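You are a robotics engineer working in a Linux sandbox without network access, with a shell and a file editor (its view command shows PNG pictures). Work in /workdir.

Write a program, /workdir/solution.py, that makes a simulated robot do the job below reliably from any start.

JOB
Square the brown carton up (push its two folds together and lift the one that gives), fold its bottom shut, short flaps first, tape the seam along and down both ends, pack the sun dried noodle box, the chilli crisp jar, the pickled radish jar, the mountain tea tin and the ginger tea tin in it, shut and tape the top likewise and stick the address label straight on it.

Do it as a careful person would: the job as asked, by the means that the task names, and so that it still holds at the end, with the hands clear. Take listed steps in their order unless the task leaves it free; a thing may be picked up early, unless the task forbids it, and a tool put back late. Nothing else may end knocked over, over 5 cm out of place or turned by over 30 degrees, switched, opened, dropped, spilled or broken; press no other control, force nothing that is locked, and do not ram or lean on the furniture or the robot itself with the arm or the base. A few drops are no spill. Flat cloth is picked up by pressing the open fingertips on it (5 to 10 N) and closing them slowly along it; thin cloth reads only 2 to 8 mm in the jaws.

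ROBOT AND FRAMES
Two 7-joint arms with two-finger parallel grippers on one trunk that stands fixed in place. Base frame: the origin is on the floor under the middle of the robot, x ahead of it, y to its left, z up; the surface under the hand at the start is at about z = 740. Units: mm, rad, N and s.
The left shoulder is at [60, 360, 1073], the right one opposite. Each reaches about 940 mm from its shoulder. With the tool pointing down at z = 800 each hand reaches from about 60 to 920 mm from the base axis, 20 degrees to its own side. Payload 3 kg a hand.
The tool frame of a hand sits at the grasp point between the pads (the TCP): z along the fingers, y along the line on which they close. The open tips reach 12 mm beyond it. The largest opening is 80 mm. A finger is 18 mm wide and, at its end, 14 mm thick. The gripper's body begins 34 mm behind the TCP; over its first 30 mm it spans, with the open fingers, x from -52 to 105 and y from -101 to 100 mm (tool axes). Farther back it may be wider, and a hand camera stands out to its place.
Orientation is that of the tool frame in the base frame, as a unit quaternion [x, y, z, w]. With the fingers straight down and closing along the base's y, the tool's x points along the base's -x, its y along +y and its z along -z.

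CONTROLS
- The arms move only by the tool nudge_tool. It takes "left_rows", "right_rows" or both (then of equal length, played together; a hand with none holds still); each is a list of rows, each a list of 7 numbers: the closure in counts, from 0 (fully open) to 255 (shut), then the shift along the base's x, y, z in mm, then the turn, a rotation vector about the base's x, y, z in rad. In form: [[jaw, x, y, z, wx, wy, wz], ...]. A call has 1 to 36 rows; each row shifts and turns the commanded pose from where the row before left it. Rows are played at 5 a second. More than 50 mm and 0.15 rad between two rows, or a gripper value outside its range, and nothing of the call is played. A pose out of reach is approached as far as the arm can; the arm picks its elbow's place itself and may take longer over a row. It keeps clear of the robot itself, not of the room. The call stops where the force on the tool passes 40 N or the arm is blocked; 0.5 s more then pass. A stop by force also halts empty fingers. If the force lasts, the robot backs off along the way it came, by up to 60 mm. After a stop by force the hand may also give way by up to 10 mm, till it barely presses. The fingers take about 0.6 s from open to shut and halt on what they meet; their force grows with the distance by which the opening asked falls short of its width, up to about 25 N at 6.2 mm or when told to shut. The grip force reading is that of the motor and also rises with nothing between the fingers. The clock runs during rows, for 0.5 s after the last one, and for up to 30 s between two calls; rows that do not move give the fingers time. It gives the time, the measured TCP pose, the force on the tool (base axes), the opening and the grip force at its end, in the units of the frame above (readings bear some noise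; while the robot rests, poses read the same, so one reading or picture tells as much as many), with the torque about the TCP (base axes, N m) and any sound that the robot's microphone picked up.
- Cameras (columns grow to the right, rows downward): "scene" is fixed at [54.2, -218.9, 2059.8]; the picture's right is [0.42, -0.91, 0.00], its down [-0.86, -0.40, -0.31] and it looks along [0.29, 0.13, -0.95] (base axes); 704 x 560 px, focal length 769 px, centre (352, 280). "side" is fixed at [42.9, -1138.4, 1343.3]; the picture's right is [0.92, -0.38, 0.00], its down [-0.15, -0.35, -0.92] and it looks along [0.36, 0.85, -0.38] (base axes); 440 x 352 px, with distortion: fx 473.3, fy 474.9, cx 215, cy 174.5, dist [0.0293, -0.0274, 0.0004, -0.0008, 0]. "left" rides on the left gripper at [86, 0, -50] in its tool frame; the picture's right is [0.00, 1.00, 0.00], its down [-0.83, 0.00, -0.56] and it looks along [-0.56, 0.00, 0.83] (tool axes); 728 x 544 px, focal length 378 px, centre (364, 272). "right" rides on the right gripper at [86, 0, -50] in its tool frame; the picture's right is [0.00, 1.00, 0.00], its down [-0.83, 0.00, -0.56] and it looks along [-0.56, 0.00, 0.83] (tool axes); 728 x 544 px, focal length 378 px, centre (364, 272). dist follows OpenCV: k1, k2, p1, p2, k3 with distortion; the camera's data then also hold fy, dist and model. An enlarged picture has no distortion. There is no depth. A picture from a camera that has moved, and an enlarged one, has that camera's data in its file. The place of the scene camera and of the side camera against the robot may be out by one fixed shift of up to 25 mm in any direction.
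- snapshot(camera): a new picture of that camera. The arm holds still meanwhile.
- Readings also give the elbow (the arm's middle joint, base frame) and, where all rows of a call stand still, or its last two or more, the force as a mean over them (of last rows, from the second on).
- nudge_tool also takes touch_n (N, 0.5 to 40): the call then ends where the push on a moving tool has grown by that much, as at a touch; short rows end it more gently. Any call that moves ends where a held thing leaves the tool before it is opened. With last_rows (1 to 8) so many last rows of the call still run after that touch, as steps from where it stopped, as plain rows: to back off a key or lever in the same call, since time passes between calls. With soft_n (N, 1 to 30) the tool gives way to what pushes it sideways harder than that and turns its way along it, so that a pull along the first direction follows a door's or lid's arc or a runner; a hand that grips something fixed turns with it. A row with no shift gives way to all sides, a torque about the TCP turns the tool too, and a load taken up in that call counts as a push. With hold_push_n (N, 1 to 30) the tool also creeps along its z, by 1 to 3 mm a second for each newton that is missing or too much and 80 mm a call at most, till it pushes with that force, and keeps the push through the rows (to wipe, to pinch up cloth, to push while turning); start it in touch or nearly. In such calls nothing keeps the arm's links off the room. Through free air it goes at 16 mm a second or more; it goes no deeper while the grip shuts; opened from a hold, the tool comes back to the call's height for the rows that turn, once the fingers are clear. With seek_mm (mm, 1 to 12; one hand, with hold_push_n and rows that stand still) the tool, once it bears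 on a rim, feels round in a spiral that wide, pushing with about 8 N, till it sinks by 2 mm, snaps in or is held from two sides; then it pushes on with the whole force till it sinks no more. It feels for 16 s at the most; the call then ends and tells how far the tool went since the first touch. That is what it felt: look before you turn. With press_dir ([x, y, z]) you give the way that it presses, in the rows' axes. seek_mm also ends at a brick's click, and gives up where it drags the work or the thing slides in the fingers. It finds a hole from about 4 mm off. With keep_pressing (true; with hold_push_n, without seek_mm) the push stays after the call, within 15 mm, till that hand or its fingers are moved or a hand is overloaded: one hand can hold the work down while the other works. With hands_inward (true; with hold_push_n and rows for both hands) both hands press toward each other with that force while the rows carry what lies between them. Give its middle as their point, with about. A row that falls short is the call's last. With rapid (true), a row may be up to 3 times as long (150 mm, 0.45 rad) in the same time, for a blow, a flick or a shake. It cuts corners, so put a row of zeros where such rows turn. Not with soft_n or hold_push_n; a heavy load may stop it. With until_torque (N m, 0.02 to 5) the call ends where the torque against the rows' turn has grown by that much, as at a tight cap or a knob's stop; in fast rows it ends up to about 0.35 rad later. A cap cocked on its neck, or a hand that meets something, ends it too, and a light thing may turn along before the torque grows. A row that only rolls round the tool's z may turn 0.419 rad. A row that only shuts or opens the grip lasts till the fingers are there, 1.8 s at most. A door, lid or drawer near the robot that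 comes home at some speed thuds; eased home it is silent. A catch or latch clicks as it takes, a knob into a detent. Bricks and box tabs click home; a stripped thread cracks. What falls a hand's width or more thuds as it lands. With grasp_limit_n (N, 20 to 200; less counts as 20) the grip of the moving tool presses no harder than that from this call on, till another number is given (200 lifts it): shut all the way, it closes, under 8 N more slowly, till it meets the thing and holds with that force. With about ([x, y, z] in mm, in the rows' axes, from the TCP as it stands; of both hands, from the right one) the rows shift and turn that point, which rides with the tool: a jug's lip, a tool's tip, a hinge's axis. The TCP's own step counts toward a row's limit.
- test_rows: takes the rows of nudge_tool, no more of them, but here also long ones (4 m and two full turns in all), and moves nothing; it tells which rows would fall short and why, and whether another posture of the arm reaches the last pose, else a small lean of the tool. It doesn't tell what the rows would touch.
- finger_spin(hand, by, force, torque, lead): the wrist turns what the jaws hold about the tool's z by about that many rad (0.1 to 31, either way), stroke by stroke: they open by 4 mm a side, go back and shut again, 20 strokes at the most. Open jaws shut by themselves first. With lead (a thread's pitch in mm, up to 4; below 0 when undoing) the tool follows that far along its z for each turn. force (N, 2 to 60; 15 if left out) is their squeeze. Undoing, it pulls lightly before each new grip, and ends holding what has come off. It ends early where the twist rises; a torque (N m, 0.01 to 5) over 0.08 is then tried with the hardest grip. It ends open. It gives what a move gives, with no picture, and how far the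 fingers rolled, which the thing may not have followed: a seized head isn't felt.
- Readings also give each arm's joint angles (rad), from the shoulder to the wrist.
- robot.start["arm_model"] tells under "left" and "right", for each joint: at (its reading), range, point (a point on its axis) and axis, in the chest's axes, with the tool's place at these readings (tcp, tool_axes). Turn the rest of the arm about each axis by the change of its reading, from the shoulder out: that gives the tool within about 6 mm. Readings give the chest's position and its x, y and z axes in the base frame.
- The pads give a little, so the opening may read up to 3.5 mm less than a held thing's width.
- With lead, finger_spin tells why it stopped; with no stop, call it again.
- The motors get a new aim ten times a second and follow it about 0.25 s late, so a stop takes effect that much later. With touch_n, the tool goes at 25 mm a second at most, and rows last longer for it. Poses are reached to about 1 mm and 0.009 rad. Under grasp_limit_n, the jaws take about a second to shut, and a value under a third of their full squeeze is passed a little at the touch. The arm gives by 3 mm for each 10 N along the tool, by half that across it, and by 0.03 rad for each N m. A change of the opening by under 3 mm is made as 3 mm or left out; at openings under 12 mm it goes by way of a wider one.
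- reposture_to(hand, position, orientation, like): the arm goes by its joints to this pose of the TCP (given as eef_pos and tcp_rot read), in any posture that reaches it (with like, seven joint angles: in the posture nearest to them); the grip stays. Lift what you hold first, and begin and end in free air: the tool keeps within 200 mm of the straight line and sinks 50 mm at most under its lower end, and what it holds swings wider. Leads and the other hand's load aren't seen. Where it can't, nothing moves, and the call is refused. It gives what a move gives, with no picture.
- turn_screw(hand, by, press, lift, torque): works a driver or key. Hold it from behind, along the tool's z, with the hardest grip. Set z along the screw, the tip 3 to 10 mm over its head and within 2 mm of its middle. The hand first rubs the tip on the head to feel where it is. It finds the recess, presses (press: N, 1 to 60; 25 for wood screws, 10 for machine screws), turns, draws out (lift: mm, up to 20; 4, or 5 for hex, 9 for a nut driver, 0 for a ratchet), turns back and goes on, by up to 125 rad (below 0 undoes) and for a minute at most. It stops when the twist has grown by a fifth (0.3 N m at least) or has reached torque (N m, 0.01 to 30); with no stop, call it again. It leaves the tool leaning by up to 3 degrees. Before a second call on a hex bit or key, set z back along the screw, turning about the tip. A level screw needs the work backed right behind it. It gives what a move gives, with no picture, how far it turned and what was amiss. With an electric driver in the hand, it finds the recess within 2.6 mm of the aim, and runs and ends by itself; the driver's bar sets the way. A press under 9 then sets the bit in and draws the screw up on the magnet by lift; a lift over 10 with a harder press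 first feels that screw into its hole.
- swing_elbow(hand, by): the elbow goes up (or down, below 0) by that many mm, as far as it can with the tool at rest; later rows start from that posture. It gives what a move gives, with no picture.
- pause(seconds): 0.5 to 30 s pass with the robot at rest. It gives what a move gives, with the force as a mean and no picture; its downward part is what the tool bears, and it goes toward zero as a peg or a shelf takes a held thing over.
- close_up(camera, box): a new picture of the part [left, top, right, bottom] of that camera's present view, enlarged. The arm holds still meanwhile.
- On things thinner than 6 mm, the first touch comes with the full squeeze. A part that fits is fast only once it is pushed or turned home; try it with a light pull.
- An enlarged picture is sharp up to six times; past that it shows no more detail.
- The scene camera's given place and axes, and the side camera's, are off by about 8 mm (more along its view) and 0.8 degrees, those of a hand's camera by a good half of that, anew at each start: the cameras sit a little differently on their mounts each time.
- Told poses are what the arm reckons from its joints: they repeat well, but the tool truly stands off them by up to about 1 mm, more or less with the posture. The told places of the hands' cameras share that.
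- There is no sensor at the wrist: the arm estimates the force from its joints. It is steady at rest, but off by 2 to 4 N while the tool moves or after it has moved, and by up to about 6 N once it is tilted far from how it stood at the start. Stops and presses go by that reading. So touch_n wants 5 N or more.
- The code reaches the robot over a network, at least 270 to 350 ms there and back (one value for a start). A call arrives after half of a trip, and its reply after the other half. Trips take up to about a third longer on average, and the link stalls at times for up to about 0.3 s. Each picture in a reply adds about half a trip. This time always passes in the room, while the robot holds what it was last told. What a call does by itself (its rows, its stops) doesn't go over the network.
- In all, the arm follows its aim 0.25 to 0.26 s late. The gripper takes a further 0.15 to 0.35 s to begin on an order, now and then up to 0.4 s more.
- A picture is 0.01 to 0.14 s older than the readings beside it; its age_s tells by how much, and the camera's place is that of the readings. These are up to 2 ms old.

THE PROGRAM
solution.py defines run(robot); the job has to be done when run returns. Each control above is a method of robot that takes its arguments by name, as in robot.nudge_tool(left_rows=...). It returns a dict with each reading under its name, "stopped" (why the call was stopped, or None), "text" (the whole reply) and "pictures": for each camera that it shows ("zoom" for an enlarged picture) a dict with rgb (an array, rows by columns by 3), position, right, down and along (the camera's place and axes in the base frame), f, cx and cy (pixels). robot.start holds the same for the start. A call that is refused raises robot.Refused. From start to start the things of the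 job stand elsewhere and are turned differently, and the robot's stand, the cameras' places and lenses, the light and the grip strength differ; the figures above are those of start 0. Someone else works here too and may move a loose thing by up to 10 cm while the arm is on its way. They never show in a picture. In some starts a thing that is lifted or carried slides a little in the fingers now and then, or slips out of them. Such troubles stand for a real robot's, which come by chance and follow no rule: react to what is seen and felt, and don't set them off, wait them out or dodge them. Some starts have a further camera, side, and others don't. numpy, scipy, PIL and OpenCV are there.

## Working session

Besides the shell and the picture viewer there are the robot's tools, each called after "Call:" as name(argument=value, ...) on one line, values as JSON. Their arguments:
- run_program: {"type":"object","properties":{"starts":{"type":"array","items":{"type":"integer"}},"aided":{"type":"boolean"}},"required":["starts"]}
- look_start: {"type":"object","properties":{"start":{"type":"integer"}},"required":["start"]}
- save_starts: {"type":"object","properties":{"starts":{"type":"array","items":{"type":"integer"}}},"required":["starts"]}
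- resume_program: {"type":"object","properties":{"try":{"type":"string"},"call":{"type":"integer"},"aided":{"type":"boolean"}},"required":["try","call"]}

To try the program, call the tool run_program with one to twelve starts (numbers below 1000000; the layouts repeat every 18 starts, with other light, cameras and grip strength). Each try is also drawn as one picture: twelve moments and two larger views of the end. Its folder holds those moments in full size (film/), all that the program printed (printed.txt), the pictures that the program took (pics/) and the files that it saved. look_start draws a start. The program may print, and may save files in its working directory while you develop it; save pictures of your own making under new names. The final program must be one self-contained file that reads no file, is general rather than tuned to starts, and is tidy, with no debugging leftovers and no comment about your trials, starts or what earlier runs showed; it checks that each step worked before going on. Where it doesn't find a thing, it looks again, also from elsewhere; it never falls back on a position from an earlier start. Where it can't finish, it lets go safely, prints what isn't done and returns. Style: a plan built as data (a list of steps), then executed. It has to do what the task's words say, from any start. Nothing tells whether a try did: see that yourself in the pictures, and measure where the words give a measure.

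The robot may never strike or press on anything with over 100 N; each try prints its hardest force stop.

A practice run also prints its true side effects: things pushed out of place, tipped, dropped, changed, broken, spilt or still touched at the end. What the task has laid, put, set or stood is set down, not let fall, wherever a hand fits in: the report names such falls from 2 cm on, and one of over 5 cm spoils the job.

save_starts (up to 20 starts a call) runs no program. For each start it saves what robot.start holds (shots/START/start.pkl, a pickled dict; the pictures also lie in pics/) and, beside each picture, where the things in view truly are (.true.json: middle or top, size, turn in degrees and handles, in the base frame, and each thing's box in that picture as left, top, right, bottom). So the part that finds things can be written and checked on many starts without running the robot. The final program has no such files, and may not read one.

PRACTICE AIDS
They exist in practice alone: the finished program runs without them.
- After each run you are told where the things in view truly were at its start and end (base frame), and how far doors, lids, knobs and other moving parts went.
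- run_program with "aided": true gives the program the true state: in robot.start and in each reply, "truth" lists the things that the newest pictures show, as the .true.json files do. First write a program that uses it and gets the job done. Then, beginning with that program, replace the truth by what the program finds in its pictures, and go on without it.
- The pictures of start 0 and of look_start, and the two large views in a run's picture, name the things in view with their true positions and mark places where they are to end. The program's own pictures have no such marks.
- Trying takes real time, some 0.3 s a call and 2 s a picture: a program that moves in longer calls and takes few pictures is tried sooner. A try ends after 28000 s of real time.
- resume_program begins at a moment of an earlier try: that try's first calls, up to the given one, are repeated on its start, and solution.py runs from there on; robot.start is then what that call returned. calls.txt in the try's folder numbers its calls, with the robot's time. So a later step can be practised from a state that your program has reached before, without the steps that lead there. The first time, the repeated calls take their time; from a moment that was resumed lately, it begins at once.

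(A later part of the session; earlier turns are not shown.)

View /workdir/shots/0/pics/000_scene.png

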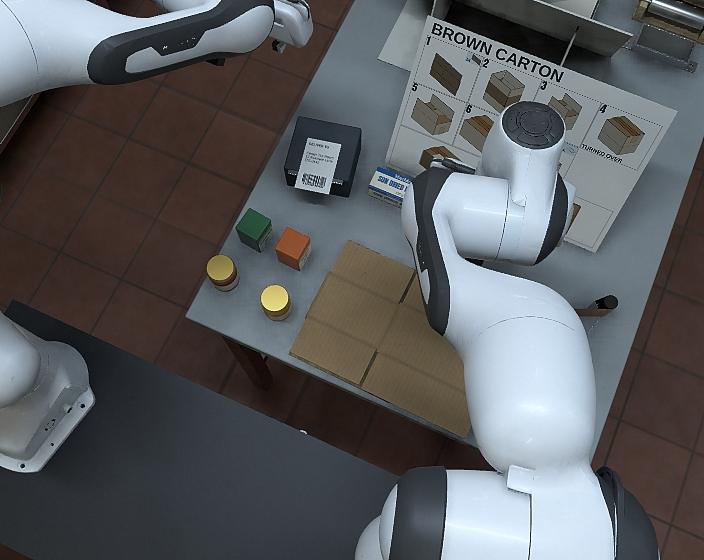

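```bash
cd /workdir; python3 - <<'E'
import json,pickle,os
import cv2, numpy as np
for s in range(18):
    d=json.load(open(f'shots/{s}/pics/000_scene.true.json'))
    st=pickle.load(open(f'shots/{s}/start.pkl','rb'))
    print('== start',s, st['left_eef_pos'], st['right_eef_pos'], st['chest position'], list(st['pictures'].keys()), st['pictures']['scene']['position'])
    seen={}
    for c in ['scene','left','right','side']:
        p=f'shots/{s}/pics/000_{c}.true.json'
        if os.path.exists(p):
            for t in json.load(open(p))['things']: seen[t['name']]=t
    for n in sorted(seen):
        t=seen[n]
        if 'flap' in n: continue
        print('   ',n,t.get('centre',t.get('top')),t.get('size',''),t.get('yaw',''),t.get('handles',''),t.get('pivot',''),t.get('now',''))
ims=[cv2.imread(f'shots/{s}/pics/000_scene.png') for s in range(18)]
for k in range(3):
    cv2.imwrite(f'pics/scenes{k}.png',np.vstack([np.hstack(ims[6*k:6*k+3]),np.hstack(ims[6*k+3:6*k+6])]))
E
```

```text
== start 0 [640.9, 212.8, 1068.5] [522.9, -227.5, 1020.8] [-0.0, -0.1, 1073.1] ['scene', 'right', 'left', 'side'] [  54.2 -218.9 2059.8]
    address label [592.0, 90.0, 815.0] [62.0, 100.0, 0.0] -78.0   
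    brown carton back wall [386.0, -239.0, 751.0]    [383.0, -339.0, 749.0] 178.0
    brown carton inside [348.0, -98.0, 813.0] [188.0, 128.0] -92.0   
    brown carton left wall [391.0, -69.0, 748.0]    [389.0, -139.0, 749.0] 2.0
    brown carton right wall [385.0, -269.0, 744.0]    [387.0, -199.0, 743.0] 2.0
    carton leaflet [769.0, -215.0, 873.0] [420.0, 193.0, 265.0] -91.0   
    chilli crisp jar [352.0, 164.0, 772.0] [50.0, 50.0, 64.0] -162.0   
    ginger tea tin [443.0, 70.0, 774.0] [47.0, 47.0, 68.0] 177.0   
    label feeder [625.0, 96.0, 777.0] [120.0, 118.0, 75.0] -78.0   
    mountain tea tin [447.0, 148.0, 774.0] [47.0, 47.0, 68.0] 173.0   
    pickled radish jar [342.0, 55.0, 772.0] [50.0, 50.0, 64.0] -111.0   
    red tape gun [435.0, -412.0, 769.0] [307.0, 125.0, 58.0] -3.0 [[341.0, -423.0, 769.0]]  
    sun dried noodle box [630.0, -60.0, 760.0] [116.0, 44.0, 40.0] -90.0   
== start 1 [593.5, 252.4, 1054.9] [522.8, -306.4, 1042.0] [0.1, 0.1, 1072.9] ['scene', 'right', 'left', 'side'] [ 326.3    9.  1772.6]
    address label [673.0, 48.0, 815.0] [62.0, 100.0, 0.0] -90.0   
    brown carton [565.0, -150.0, 742.0] [200.0, 96.0, 4.0] -90.0   
    brown carton back wall [565.0, -290.0, 751.0]    [565.0, -390.0, 749.0] 178.0
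    brown carton inside [523.0, -150.0, 813.0] [188.0, 128.0] -90.0   
    brown carton right wall [565.0, -320.0, 744.0]    [565.0, -250.0, 743.0] 2.0
    chilli crisp jar [495.0, 115.0, 772.0] [50.0, 50.0, 64.0] -81.0   
    ginger tea tin [581.0, 39.0, 774.0] [47.0, 47.0, 68.0] 17.0   
    mountain tea tin [408.0, 99.0, 774.0] [47.0, 47.0, 68.0] 171.0   
    pickled radish jar [449.0, 25.0, 772.0] [50.0, 50.0, 64.0] 164.0   
    red tape gun [594.0, -484.0, 769.0] [307.0, 125.0, 58.0] 0.0 [[500.0, -502.0, 769.0]]  
    sun dried noodle box [730.0, -110.0, 760.0] [116.0, 44.0, 40.0] -90.0   
== start 2 [553.8, 104.9, 1011.6] [559.6, -398.6, 996.6] [-0.1, -0.1, 1073.1] ['scene', 'right', 'left', 'side'] [ 103.9  -46.1 1714.1]
    address label [578.0, -2.0, 815.0] [62.0, 100.0, 0.0] -93.0   
    brown carton [416.0, -226.0, 742.0] [200.0, 96.0, 4.0] -81.0   
    brown carton back wall [437.0, -364.0, 751.0]    [452.0, -463.0, 749.0] 178.0
    brown carton inside [374.0, -232.0, 813.0] [188.0, 128.0] -81.0   
    brown carton right wall [442.0, -394.0, 744.0]    [431.0, -325.0, 743.0] 2.0
    carton leaflet [768.0, -316.0, 873.0] [420.0, 193.0, 265.0] -89.0   
    chilli crisp jar [331.0, -36.0, 772.0] [50.0, 50.0, 64.0] -12.0   
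    ginger tea tin [467.0, -37.0, 774.0] [47.0, 47.0, 68.0] -97.0   
    label feeder [611.0, -4.0, 777.0] [120.0, 118.0, 75.0] -93.0   
    mountain tea tin [403.0, 46.0, 774.0] [47.0, 47.0, 68.0] -154.0   
    pickled radish jar [318.0, 46.0, 772.0] [50.0, 50.0, 64.0] -145.0   
    red tape gun [486.0, -543.0, 769.0] [307.0, 125.0, 58.0] -3.0 [[392.0, -555.0, 769.0]]  
    sun dried noodle box [626.0, -190.0, 760.0] [116.0, 44.0, 40.0] -88.0   
== start 3 [609.1, 268.2, 1045.5] [560.4, -282.9, 1075.4] [0.1, 0.2, 1073.1] ['scene', 'right', 'left', 'side'] [ 263.7  129.5 1755.2]
    address label [638.0, 90.0, 815.0] [62.0, 100.0, 0.0] -87.0   
    brown carton [495.0, -97.0, 742.0] [200.0, 96.0, 4.0] -66.0   
    brown carton back wall [552.0, -225.0, 751.0]    [593.0, -316.0, 749.0] 178.0
    brown carton inside [457.0, -114.0, 813.0] [188.0, 128.0] -66.0   
    carton leaflet [824.0, -200.0, 873.0] [420.0, 193.0, 265.0] -90.0   
    chilli crisp jar [430.0, 178.0, 772.0] [50.0, 50.0, 64.0] 123.0   
    ginger tea tin [404.0, 58.0, 774.0] [47.0, 47.0, 68.0] 87.0   
    label feeder [671.0, 92.0, 777.0] [120.0, 118.0, 75.0] -87.0   
    mountain tea tin [528.0, 86.0, 774.0] [47.0, 47.0, 68.0] -168.0   
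    pickled radish jar [360.0, -23.0, 772.0] [50.0, 50.0, 64.0] -60.0   
    red tape gun [526.0, -414.0, 769.0] [307.0, 125.0, 58.0] -2.0 [[432.0, -428.0, 769.0]]  
    sun dried noodle box [680.0, -68.0, 760.0] [116.0, 44.0, 40.0] -90.0   
== start 4 [569.0, 144.1, 1075.9] [530.0, -238.5, 1074.6] [-0.1, 0.0, 1073.0] ['scene', 'right', 'left', 'side'] [  92.6   25.5 1704.3]
    address label [636.0, 85.0, 815.0] [62.0, 100.0, 0.0] -90.0   
    brown carton [411.0, -126.0, 742.0] [200.0, 96.0, 4.0] -100.0   
    brown carton back wall [387.0, -264.0, 751.0]    [369.0, -362.0, 749.0] 178.0
    brown carton inside [369.0, -118.0, 813.0] [188.0, 128.0] -100.0   
    brown carton right wall [381.0, -293.0, 744.0]    [393.0, -224.0, 743.0] 2.0
    carton leaflet [774.0, -200.0, 873.0] [420.0, 193.0, 265.0] -90.0   
    chilli crisp jar [488.0, 75.0, 772.0] [50.0, 50.0, 64.0] 105.0   
    ginger tea tin [406.0, 42.0, 774.0] [47.0, 47.0, 68.0] 166.0   
    label feeder [669.0, 86.0, 777.0] [120.0, 118.0, 75.0] -90.0   
    mountain tea tin [332.0, 52.0, 774.0] [47.0, 47.0, 68.0] 162.0   
    pickled radish jar [291.0, 139.0, 772.0] [50.0, 50.0, 64.0] -105.0   
    sun dried noodle box [628.0, -54.0, 760.0] [116.0, 44.0, 40.0] -91.0   
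== start 5 [487.9, 278.4, 1031.3] [504.3, -202.0, 1033.5] [-0.1, 0.0, 1073.0] ['scene', 'right', 'left', 'side'] [  79.3  -50.  1744.4]
    address label [541.0, 139.0, 815.0] [62.0, 100.0, 0.0] -90.0   
    brown carton [373.0, -52.0, 742.0] [200.0, 96.0, 4.0] -95.0   
    brown carton back wall [361.0, -191.0, 751.0]    [353.0, -291.0, 749.0] 178.0
    brown carton inside [331.0, -49.0, 813.0] [188.0, 128.0] -95.0   
    brown carton right wall [359.0, -222.0, 744.0]    [365.0, -152.0, 743.0] 2.0
    carton leaflet [716.0, -167.0, 873.0] [420.0, 193.0, 265.0] -91.0   
    chilli crisp jar [266.0, 169.0, 772.0] [50.0, 50.0, 64.0] -97.0   
    ginger tea tin [470.0, 92.0, 774.0] [47.0, 47.0, 68.0] -84.0   
    label feeder [574.0, 138.0, 777.0] [120.0, 118.0, 75.0] -90.0   
    mountain tea tin [471.0, 215.0, 774.0] [47.0, 47.0, 68.0] -105.0   
    pickled radish jar [388.0, 135.0, 772.0] [50.0, 50.0, 64.0] 89.0   
    red tape gun [404.0, -365.0, 769.0] [307.0, 125.0, 58.0] 4.0 [[312.0, -389.0, 769.0]]  
    sun dried noodle box [575.0, -41.0, 760.0] [116.0, 44.0, 40.0] -90.0   
== start 6 [509.4, 189.3, 1066.6] [515.6, -208.4, 989.2] [-0.0, -0.0, 1073.0] ['scene', 'right', 'left', 'side'] [  55.3  -44.8 1686.2]
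    address label [619.0, 108.0, 815.0] [62.0, 100.0, 0.0] -92.0   
    brown carton [468.0, -113.0, 742.0] [200.0, 96.0, 4.0] -70.0   
    brown carton back wall [516.0, -244.0, 751.0]    [550.0, -338.0, 749.0] 178.0
    brown carton inside [428.0, -128.0, 813.0] [188.0, 128.0] -70.0   
    brown carton left wall [457.0, -85.0, 748.0]    [481.0, -151.0, 749.0] 2.0
    chilli crisp jar [330.0, 44.0, 772.0] [50.0, 50.0, 64.0] 72.0   
    ginger tea tin [418.0, 46.0, 774.0] [47.0, 47.0, 68.0] -45.0   
    mountain tea tin [488.0, 137.0, 774.0] [47.0, 47.0, 68.0] -91.0   
    pickled radish jar [370.0, 162.0, 772.0] [50.0, 50.0, 64.0] 112.0   
    sun dried noodle box [630.0, -60.0, 760.0] [116.0, 44.0, 40.0] -90.0   
== start 7 [442.4, 261.7, 1095.6] [630.5, -210.1, 1074.3] [0.0, 0.0, 1073.0] ['scene', 'right', 'left', 'side'] [ 240.4   76.9 1748.8]
    address label [612.0, 131.0, 815.0] [62.0, 100.0, 0.0] -92.0   
    brown carton [445.0, -65.0, 742.0] [200.0, 96.0, 4.0] -99.0   
    brown carton back wall [423.0, -203.0, 751.0]    [407.0, -302.0, 749.0] 178.0
    brown carton inside [404.0, -59.0, 813.0] [188.0, 128.0] -99.0   
    brown carton right wall [418.0, -233.0, 744.0]    [429.0, -164.0, 743.0] 2.0
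    carton leaflet [815.0, -158.0, 873.0] [420.0, 193.0, 265.0] -90.0   
    chilli crisp jar [351.0, 136.0, 772.0] [50.0, 50.0, 64.0] -46.0   
    ginger tea tin [541.0, 117.0, 774.0] [47.0, 47.0, 68.0] -58.0   
    mountain tea tin [455.0, 196.0, 774.0] [47.0, 47.0, 68.0] -118.0   
    pickled radish jar [465.0, 119.0, 772.0] [50.0, 50.0, 64.0] 9.0   
    red tape gun [498.0, -396.0, 769.0] [307.0, 125.0, 58.0] 4.0 [[406.0, -419.0, 769.0]]  
    sun dried noodle box [677.0, -15.0, 760.0] [116.0, 44.0, 40.0] -88.0   
== start 8 [552.1, 243.3, 988.6] [529.1, -292.3, 1075.8] [0.0, 0.1, 1072.8] ['scene', 'right', 'left', 'side'] [ 247.7   48.6 1762.2]
    address label [625.0, 102.0, 815.0] [62.0, 100.0, 0.0] -93.0   
    brown carton [466.0, -103.0, 742.0] [200.0, 96.0, 4.0] -94.0   
    brown carton back wall [456.0, -242.0, 751.0]    [449.0, -342.0, 749.0] 178.0
    brown carton inside [424.0, -100.0, 813.0] [188.0, 128.0] -94.0   
    carton leaflet [824.0, -200.0, 873.0] [420.0, 193.0, 265.0] -90.0   
    chilli crisp jar [358.0, 48.0, 772.0] [50.0, 50.0, 64.0] -55.0   
    ginger tea tin [469.0, 133.0, 774.0] [47.0, 47.0, 68.0] -137.0   
    label feeder [658.0, 101.0, 777.0] [120.0, 118.0, 75.0] -93.0   
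    mountain tea tin [383.0, 152.0, 774.0] [47.0, 47.0, 68.0] -170.0   
    pickled radish jar [435.0, 47.0, 772.0] [50.0, 50.0, 64.0] -86.0   
    red tape gun [521.0, -410.0, 769.0] [307.0, 125.0, 58.0] -2.0 [[427.0, -423.0, 769.0]]  
    sun dried noodle box [680.0, -60.0, 760.0] [116.0, 44.0, 40.0] -90.0   
== start 9 [494.4, 188.7, 1091.5] [507.2, -209.6, 1060.1] [-0.0, -0.0, 1073.0] ['scene', 'right', 'left', 'side'] [ 116.9   12.2 1705.4]
    address label [625.0, 107.0, 815.0] [62.0, 100.0, 0.0] -87.0   
    brown carton [490.0, -132.0, 742.0] [200.0, 96.0, 4.0] -86.0   
    brown carton back wall [499.0, -272.0, 751.0]    [505.0, -371.0, 749.0] 178.0
    brown carton inside [448.0, -135.0, 813.0] [188.0, 128.0] -86.0   
    brown carton left wall [488.0, -102.0, 748.0]    [493.0, -172.0, 749.0] 2.0
    chilli crisp jar [424.0, 101.0, 772.0] [50.0, 50.0, 64.0] 54.0   
    ginger tea tin [531.0, 22.0, 774.0] [47.0, 47.0, 68.0] -75.0   
    mountain tea tin [522.0, 133.0, 774.0] [47.0, 47.0, 68.0] 115.0   
    pickled radish jar [342.0, 143.0, 772.0] [50.0, 50.0, 64.0] -86.0   
    sun dried noodle box [683.0, -73.0, 760.0] [116.0, 44.0, 40.0] -94.0   
== start 10 [627.5, 289.1, 1062.5] [458.0, -231.8, 1007.6] [-0.1, 0.1, 1072.8] ['scene', 'right', 'left', 'side'] [ 191.   171.9 1736.8]
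    address label [604.0, 124.0, 815.0] [62.0, 100.0, 0.0] -91.0   
    brown carton [428.0, -130.0, 742.0] [200.0, 96.0, 4.0] -75.0   
    brown carton back wall [464.0, -265.0, 751.0]    [491.0, -361.0, 749.0] 178.0
    brown carton inside [387.0, -141.0, 813.0] [188.0, 128.0] -75.0   
    brown carton left wall [420.0, -101.0, 748.0]    [438.0, -168.0, 749.0] 2.0
    brown carton right wall [472.0, -294.0, 744.0]    [454.0, -226.0, 743.0] 2.0
    chilli crisp jar [392.0, 132.0, 772.0] [50.0, 50.0, 64.0] -90.0   
    ginger tea tin [338.0, 54.0, 774.0] [47.0, 47.0, 68.0] -98.0   
    mountain tea tin [313.0, 157.0, 774.0] [47.0, 47.0, 68.0] -40.0   
    pickled radish jar [486.0, 148.0, 772.0] [50.0, 50.0, 64.0] 126.0   
    sun dried noodle box [474.0, 44.0, 760.0] [116.0, 44.0, 40.0] -170.0   
== start 11 [516.7, 316.0, 1094.8] [657.0, -179.0, 1003.5] [-0.1, -0.1, 1073.2] ['scene', 'right', 'left', 'side'] [ 242.5  237.9 1749.9]
    address label [625.0, 143.0, 815.0] [62.0, 100.0, 0.0] -86.0   
    brown carton [378.0, -52.0, 742.0] [200.0, 96.0, 4.0] -90.0   
    brown carton back wall [378.0, -192.0, 751.0]    [378.0, -292.0, 749.0] 178.0
    brown carton inside [336.0, -52.0, 813.0] [188.0, 128.0] -90.0   
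    brown carton right wall [378.0, -222.0, 744.0]    [378.0, -152.0, 743.0] 2.0
    carton leaflet [774.0, -150.0, 873.0] [420.0, 193.0, 265.0] -90.0   
    chilli crisp jar [311.0, 208.0, 772.0] [50.0, 50.0, 64.0] -33.0   
    ginger tea tin [518.0, 116.0, 774.0] [47.0, 47.0, 68.0] -79.0   
    mountain tea tin [460.0, 184.0, 774.0] [47.0, 47.0, 68.0] -88.0   
    pickled radish jar [332.0, 110.0, 772.0] [50.0, 50.0, 64.0] 99.0   
    red tape gun [500.0, -369.0, 769.0] [307.0, 125.0, 58.0] 7.0 [[409.0, -398.0, 769.0]]  
    sun dried noodle box [630.0, -45.0, 760.0] [116.0, 44.0, 40.0] -90.0   
== start 12 [548.4, 248.8, 1001.9] [514.6, -189.2, 1080.1] [0.0, -0.1, 1073.0] ['scene', 'right', 'left', 'side'] [ 307.8   43.1 1779.3]
    address label [659.0, 150.0, 815.0] [62.0, 100.0, 0.0] -85.0   
    brown carton [454.0, -47.0, 742.0] [200.0, 96.0, 4.0] -93.0   
    brown carton back wall [447.0, -187.0, 751.0]    [441.0, -287.0, 749.0] 178.0
    brown carton inside [412.0, -45.0, 813.0] [188.0, 128.0] -93.0   
    brown carton left wall [456.0, -17.0, 748.0]    [452.0, -87.0, 749.0] 2.0
    chilli crisp jar [314.0, 168.0, 772.0] [50.0, 50.0, 64.0] -27.0   
    ginger tea tin [434.0, 217.0, 774.0] [47.0, 47.0, 68.0] -166.0   
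    label feeder [692.0, 153.0, 777.0] [120.0, 118.0, 75.0] -85.0   
    mountain tea tin [547.0, 214.0, 774.0] [47.0, 47.0, 68.0] 84.0   
    pickled radish jar [418.0, 141.0, 772.0] [50.0, 50.0, 64.0] -104.0   
    red tape gun [523.0, -387.0, 769.0] [307.0, 125.0, 58.0] 1.0 [[430.0, -406.0, 769.0]]  
    sun dried noodle box [678.0, -17.0, 760.0] [116.0, 44.0, 40.0] -92.0   
== start 13 [596.0, 227.3, 1096.3] [505.4, -237.6, 992.5] [0.0, 0.1, 1073.0] ['scene', 'right', 'left', 'side'] [ 253.5  108.9 1726.8]
    address label [608.0, 105.0, 815.0] [62.0, 100.0, 0.0] -87.0   
    brown carton back wall [437.0, -267.0, 751.0]    [462.0, -364.0, 749.0] 178.0
    brown carton inside [361.0, -142.0, 813.0] [188.0, 128.0] -76.0   
    brown carton left wall [395.0, -102.0, 748.0]    [412.0, -170.0, 749.0] 2.0
    brown carton right wall [444.0, -296.0, 744.0]    [427.0, -228.0, 743.0] 2.0
    chilli crisp jar [332.0, 138.0, 772.0] [50.0, 50.0, 64.0] -99.0   
    ginger tea tin [481.0, 42.0, 774.0] [47.0, 47.0, 68.0] -121.0   
    mountain tea tin [403.0, 62.0, 774.0] [47.0, 47.0, 68.0] 83.0   
    pickled radish jar [329.0, 38.0, 772.0] [50.0, 50.0, 64.0] 91.0   
    red tape gun [491.0, -420.0, 769.0] [307.0, 125.0, 58.0] 13.0 [[404.0, -458.0, 769.0]]  
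    sun dried noodle box [630.0, -60.0, 760.0] [116.0, 44.0, 40.0] -90.0   
== start 14 [559.8, 196.5, 1059.9] [482.3, -233.1, 1080.2] [0.1, -0.1, 1073.2] ['scene', 'right', 'left', 'side'] [ 494.   -46.5 1747.6]
    address label [652.0, 106.0, 815.0] [62.0, 100.0, 0.0] -90.0   
    brown carton [455.0, -125.0, 742.0] [200.0, 96.0, 4.0] -92.0   
    brown carton back wall [449.0, -265.0, 751.0]    [445.0, -365.0, 749.0] 178.0
    brown carton inside [413.0, -124.0, 813.0] [188.0, 128.0] -92.0   
    brown carton right wall [448.0, -296.0, 744.0]    [451.0, -225.0, 743.0] 2.0
    chilli crisp jar [393.0, 141.0, 772.0] [50.0, 50.0, 64.0] 33.0   
    ginger tea tin [528.0, 65.0, 774.0] [47.0, 47.0, 68.0] -175.0   
    label feeder [685.0, 106.0, 777.0] [120.0, 118.0, 75.0] -90.0   
    mountain tea tin [510.0, 140.0, 774.0] [47.0, 47.0, 68.0] -99.0   
    pickled radish jar [411.0, 38.0, 772.0] [50.0, 50.0, 64.0] 15.0   
    sun dried noodle box [676.0, -59.0, 760.0] [116.0, 44.0, 40.0] -90.0   
== start 15 [636.0, 245.3, 987.0] [613.6, -281.9, 1001.9] [0.1, 0.1, 1073.0] ['scene', 'right', 'left', 'side'] [ 544.4 -250.1 1762.7]
    address label [619.0, 121.0, 815.0] [62.0, 100.0, 0.0] -45.0   
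    brown carton [682.0, -95.0, 742.0] [200.0, 96.0, 4.0] -45.0   
    brown carton back wall [781.0, -194.0, 751.0]    [852.0, -265.0, 749.0] 178.0
    brown carton inside [653.0, -125.0, 813.0] [188.0, 128.0] -45.0   
    brown carton left wall [661.0, -74.0, 748.0]    [711.0, -124.0, 749.0] 2.0
    brown carton right wall [803.0, -216.0, 744.0]    [753.0, -166.0, 743.0] 2.0
    chilli crisp jar [388.0, -39.0, 772.0] [50.0, 50.0, 64.0] -172.0   
    ginger tea tin [550.0, 13.0, 774.0] [47.0, 47.0, 68.0] 121.0   
    label feeder [642.0, 144.0, 777.0] [120.0, 118.0, 75.0] -45.0   
    mountain tea tin [515.0, 71.0, 774.0] [47.0, 47.0, 68.0] -45.0   
    pickled radish jar [477.0, -83.0, 772.0] [50.0, 50.0, 64.0] -64.0   
    sun dried noodle box [771.0, 49.0, 760.0] [116.0, 44.0, 40.0] -45.0   
== start 16 [641.0, 217.9, 1083.6] [523.6, -322.1, 988.1] [-0.0, -0.1, 1073.0] ['scene', 'right', 'left', 'side'] [ 627.9 -284.5 1762.9]
    address label [701.0, 115.0, 815.0] [62.0, 100.0, 0.0] -43.0   
    brown carton [684.0, -164.0, 742.0] [200.0, 96.0, 4.0] -42.0   
    brown carton back wall [789.0, -257.0, 751.0]    [863.0, -323.0, 749.0] 178.0
    brown carton inside [656.0, -195.0, 813.0] [188.0, 128.0] -42.0   
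    brown carton left wall [662.0, -144.0, 748.0]    [714.0, -190.0, 749.0] 2.0
    brown carton right wall [811.0, -277.0, 744.0]    [759.0, -230.0, 743.0] 2.0
    chilli crisp jar [451.0, -28.0, 772.0] [50.0, 50.0, 64.0] 7.0   
    ginger tea tin [519.0, -88.0, 774.0] [47.0, 47.0, 68.0] 42.0   
    label feeder [724.0, 140.0, 777.0] [120.0, 118.0, 75.0] -43.0   
    mountain tea tin [635.0, 51.0, 774.0] [47.0, 47.0, 68.0] 42.0   
    pickled radish jar [578.0, -38.0, 772.0] [50.0, 50.0, 64.0] 174.0   
    sun dried noodle box [839.0, 51.0, 760.0] [116.0, 44.0, 40.0] -48.0   
== start 17 [482.0, 55.6, 992.1] [551.7, -303.6, 1014.9] [-0.0, -0.0, 1073.1] ['scene', 'right', 'left', 'side'] [ 197.6   33.2 2064.1]
    address label [712.0, 4.0, 815.0] [62.0, 100.0, 0.0] -82.0   
    brown carton [572.0, -195.0, 742.0] [200.0, 96.0, 4.0] -87.0   
    brown carton back wall [579.0, -335.0, 751.0]    [584.0, -435.0, 749.0] 178.0
    brown carton inside [530.0, -197.0, 813.0] [188.0, 128.0] -87.0   
    brown carton left wall [570.0, -165.0, 748.0]    [574.0, -235.0, 749.0] 2.0
    brown carton right wall [581.0, -365.0, 744.0]    [577.0, -295.0, 743.0] 2.0
    chilli crisp jar [460.0, 45.0, 772.0] [50.0, 50.0, 64.0] -82.0   
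    ginger tea tin [535.0, -49.0, 774.0] [47.0, 47.0, 68.0] -79.0   
    mountain tea tin [572.0, 29.0, 774.0] [47.0, 47.0, 68.0] 26.0   
    pickled radish jar [402.0, -114.0, 772.0] [50.0, 50.0, 64.0] -179.0   
    sun dried noodle box [723.0, -184.0, 760.0] [116.0, 44.0, 40.0] -90.0   
```

View /workdir/pics/scenes0.png

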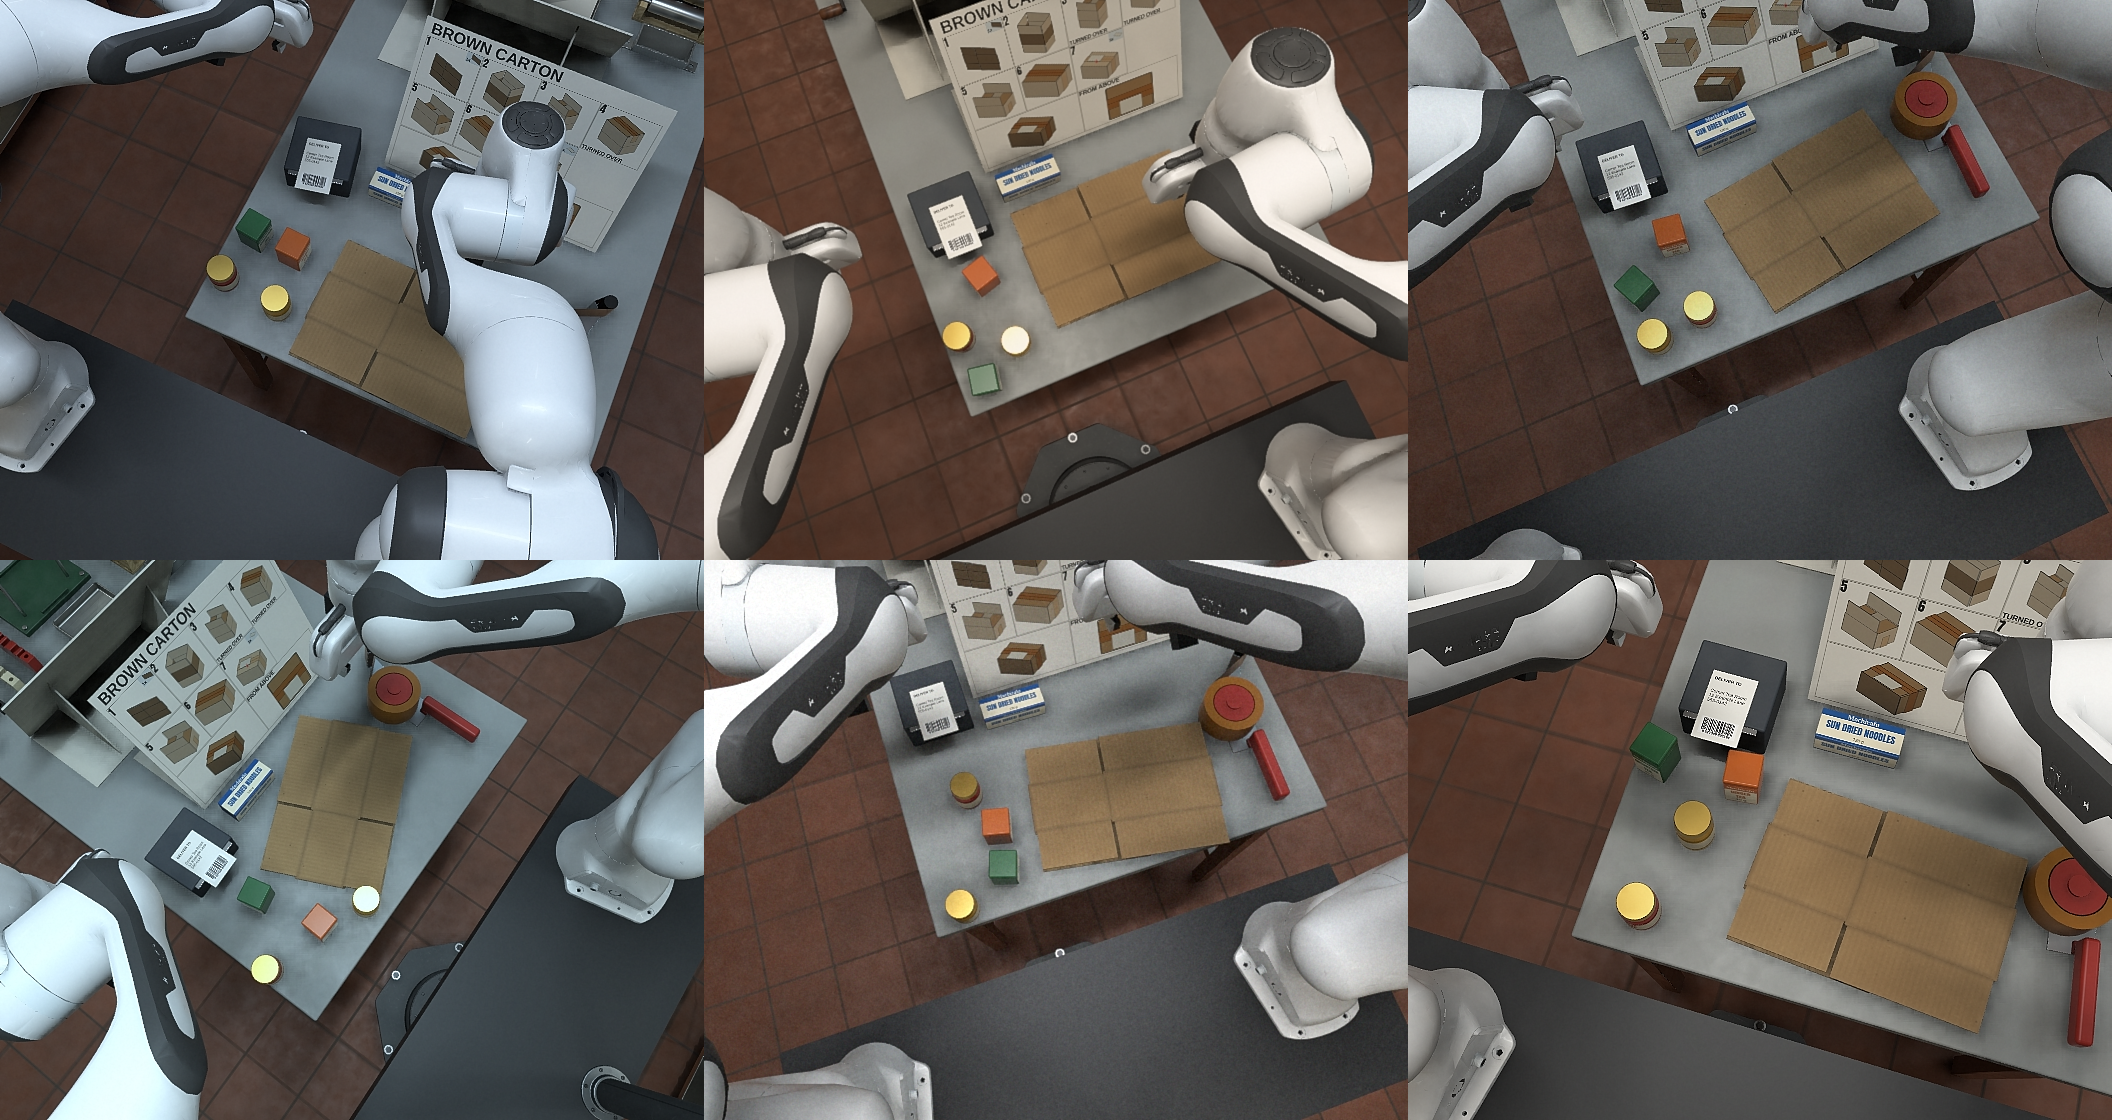

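View /workdir/pics/scenes1.png

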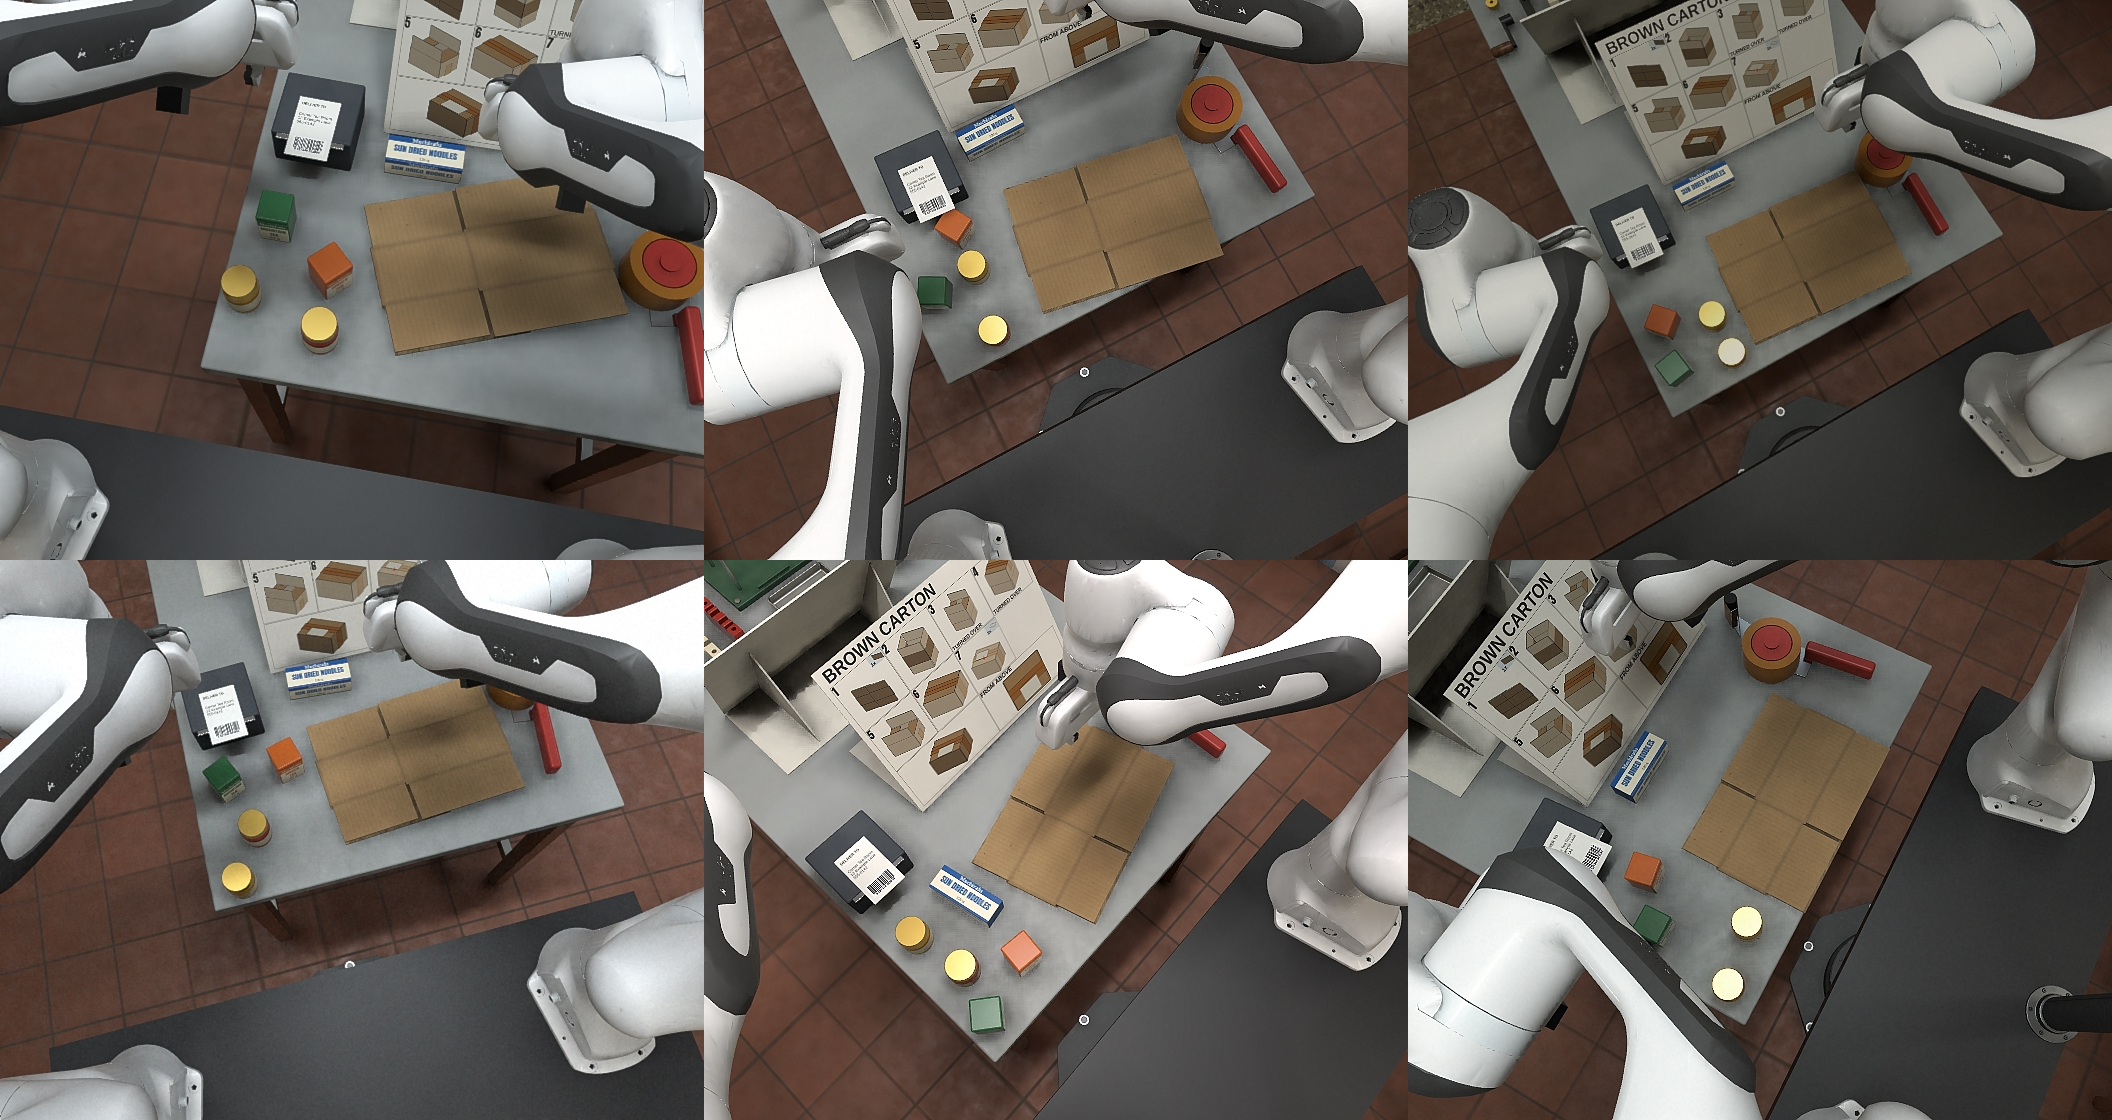

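View /workdir/pics/scenes2.png

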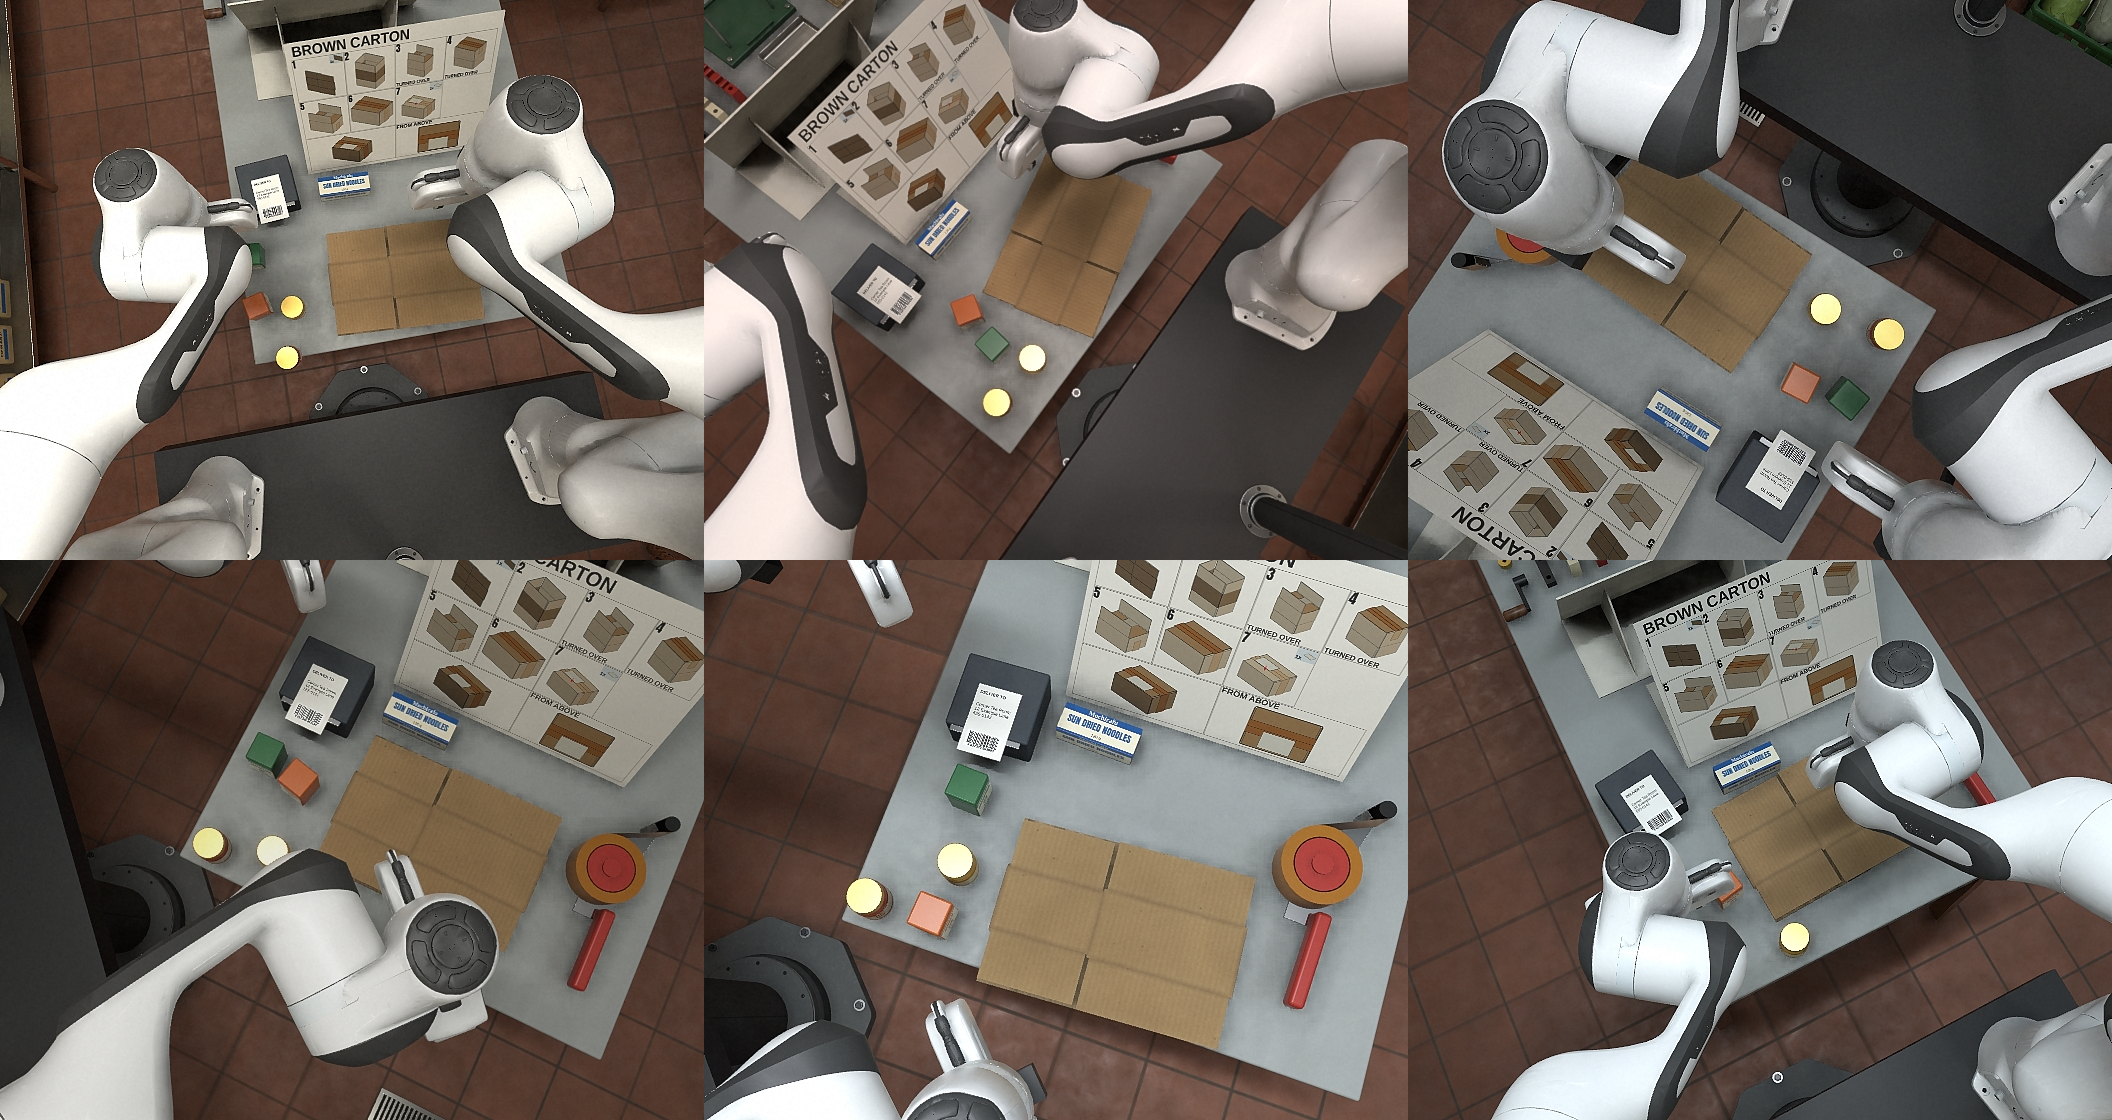

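```bash
cd /workdir; mkdir -p dev; cat > dev/base.py <<'E'
import numpy as np, math
from scipy.spatial.transform import Rotation as Rot

def V(*a): return np.array(a, float)
def unit(v): 
    v = np.asarray(v, float); return v / np.linalg.norm(v)
def frame(z, y):
    z = unit(z); y = np.asarray(y, float); y = unit(y - z * (y @ z))
    return np.column_stack([np.cross(y, z), y, z])

class Bot:
    def __init__(s, robot):
        s.r = robot; s.last = robot.start
        s.jaw = {'left': 0, 'right': 0}
    def pose(s, h):
        return np.array(s.last[h + '_eef_pos'], float), Rot.from_quat(s.last[h + '_tcp_rot']).as_matrix()
    def rows(s, h, p, R, jaw=None, step=45., rstep=0.14, p0=None, R0=None, n=None):
        if p0 is None: p0, R0 = s.pose(h)
        if R is None: R = R0
        if jaw is not None: s.jaw[h] = jaw
        d = np.asarray(p, float) - p0; w = Rot.from_matrix(R @ R0.T).as_rotvec()
        n = n or max(1, math.ceil(max(np.linalg.norm(d) / step, np.linalg.norm(w) / rstep)))
        return [[s.jaw[h], *(d / n), *(w / n)] for _ in range(n)]
    def go(s, h, p, R=None, jaw=None, step=45., rstep=0.14, **kw):
        rows = s.rows(h, p, R, jaw, step, rstep)
        for i in range(0, len(rows), 36):
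            s.last = s.r.nudge_tool(**{h + '_rows': [[float(x) for x in r] for r in rows[i:i + 36]]}, **kw)
            if s.last['stopped']: break
        q, _ = s.pose(h)
        print(h, 'go', np.round(p, 1), '->', q, 'F', s.last[h + '_force'], 'w', s.last[h + '_grip_width'], s.last['stopped'], 't', s.last['t'])
        return s.last
E
cat dev/base.py > solution.py; cat >> solution.py <<'E'

def run(robot):
    b = Bot(robot)
    T = {t['name']: t for t in robot.start['truth']} if isinstance(robot.start['truth'], list) else robot.start['truth']
    print(robot.start['truth'])
    D = frame([0,0,-1],[0,1,0])
    b.go('left', [450, 330, 1100], D)
    r = b.go('right', [450, -200, 1150], frame([0.25,0,-1],[0,1,0]))
    print(r['text']); print(r.keys())
    r = robot.snapshot(camera='right')
    print(r['text']); print(r.keys())
    robot.close_up(camera='right', box=[150,200,580,544])
    b.go('right', [470, -410, 950], frame([-0.4,0,-1],[0,1,0]))
    robot.snapshot(camera='right')
    robot.snapshot(camera='side')
    robot.close_up(camera='side', box=[180,220,350,330])
    b.go('right', [400, -560, 1050], D)
    robot.snapshot(camera='scene')
    robot.close_up(camera='scene', box=[380,10,680,260])
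    robot.close_up(camera='scene', box=[450,270,650,470])
    robot.close_up(camera='scene', box=[270,100,380,210])
    robot.close_up(camera='side', box=[190,140,290,220])
E
```

```text
(no output)
```

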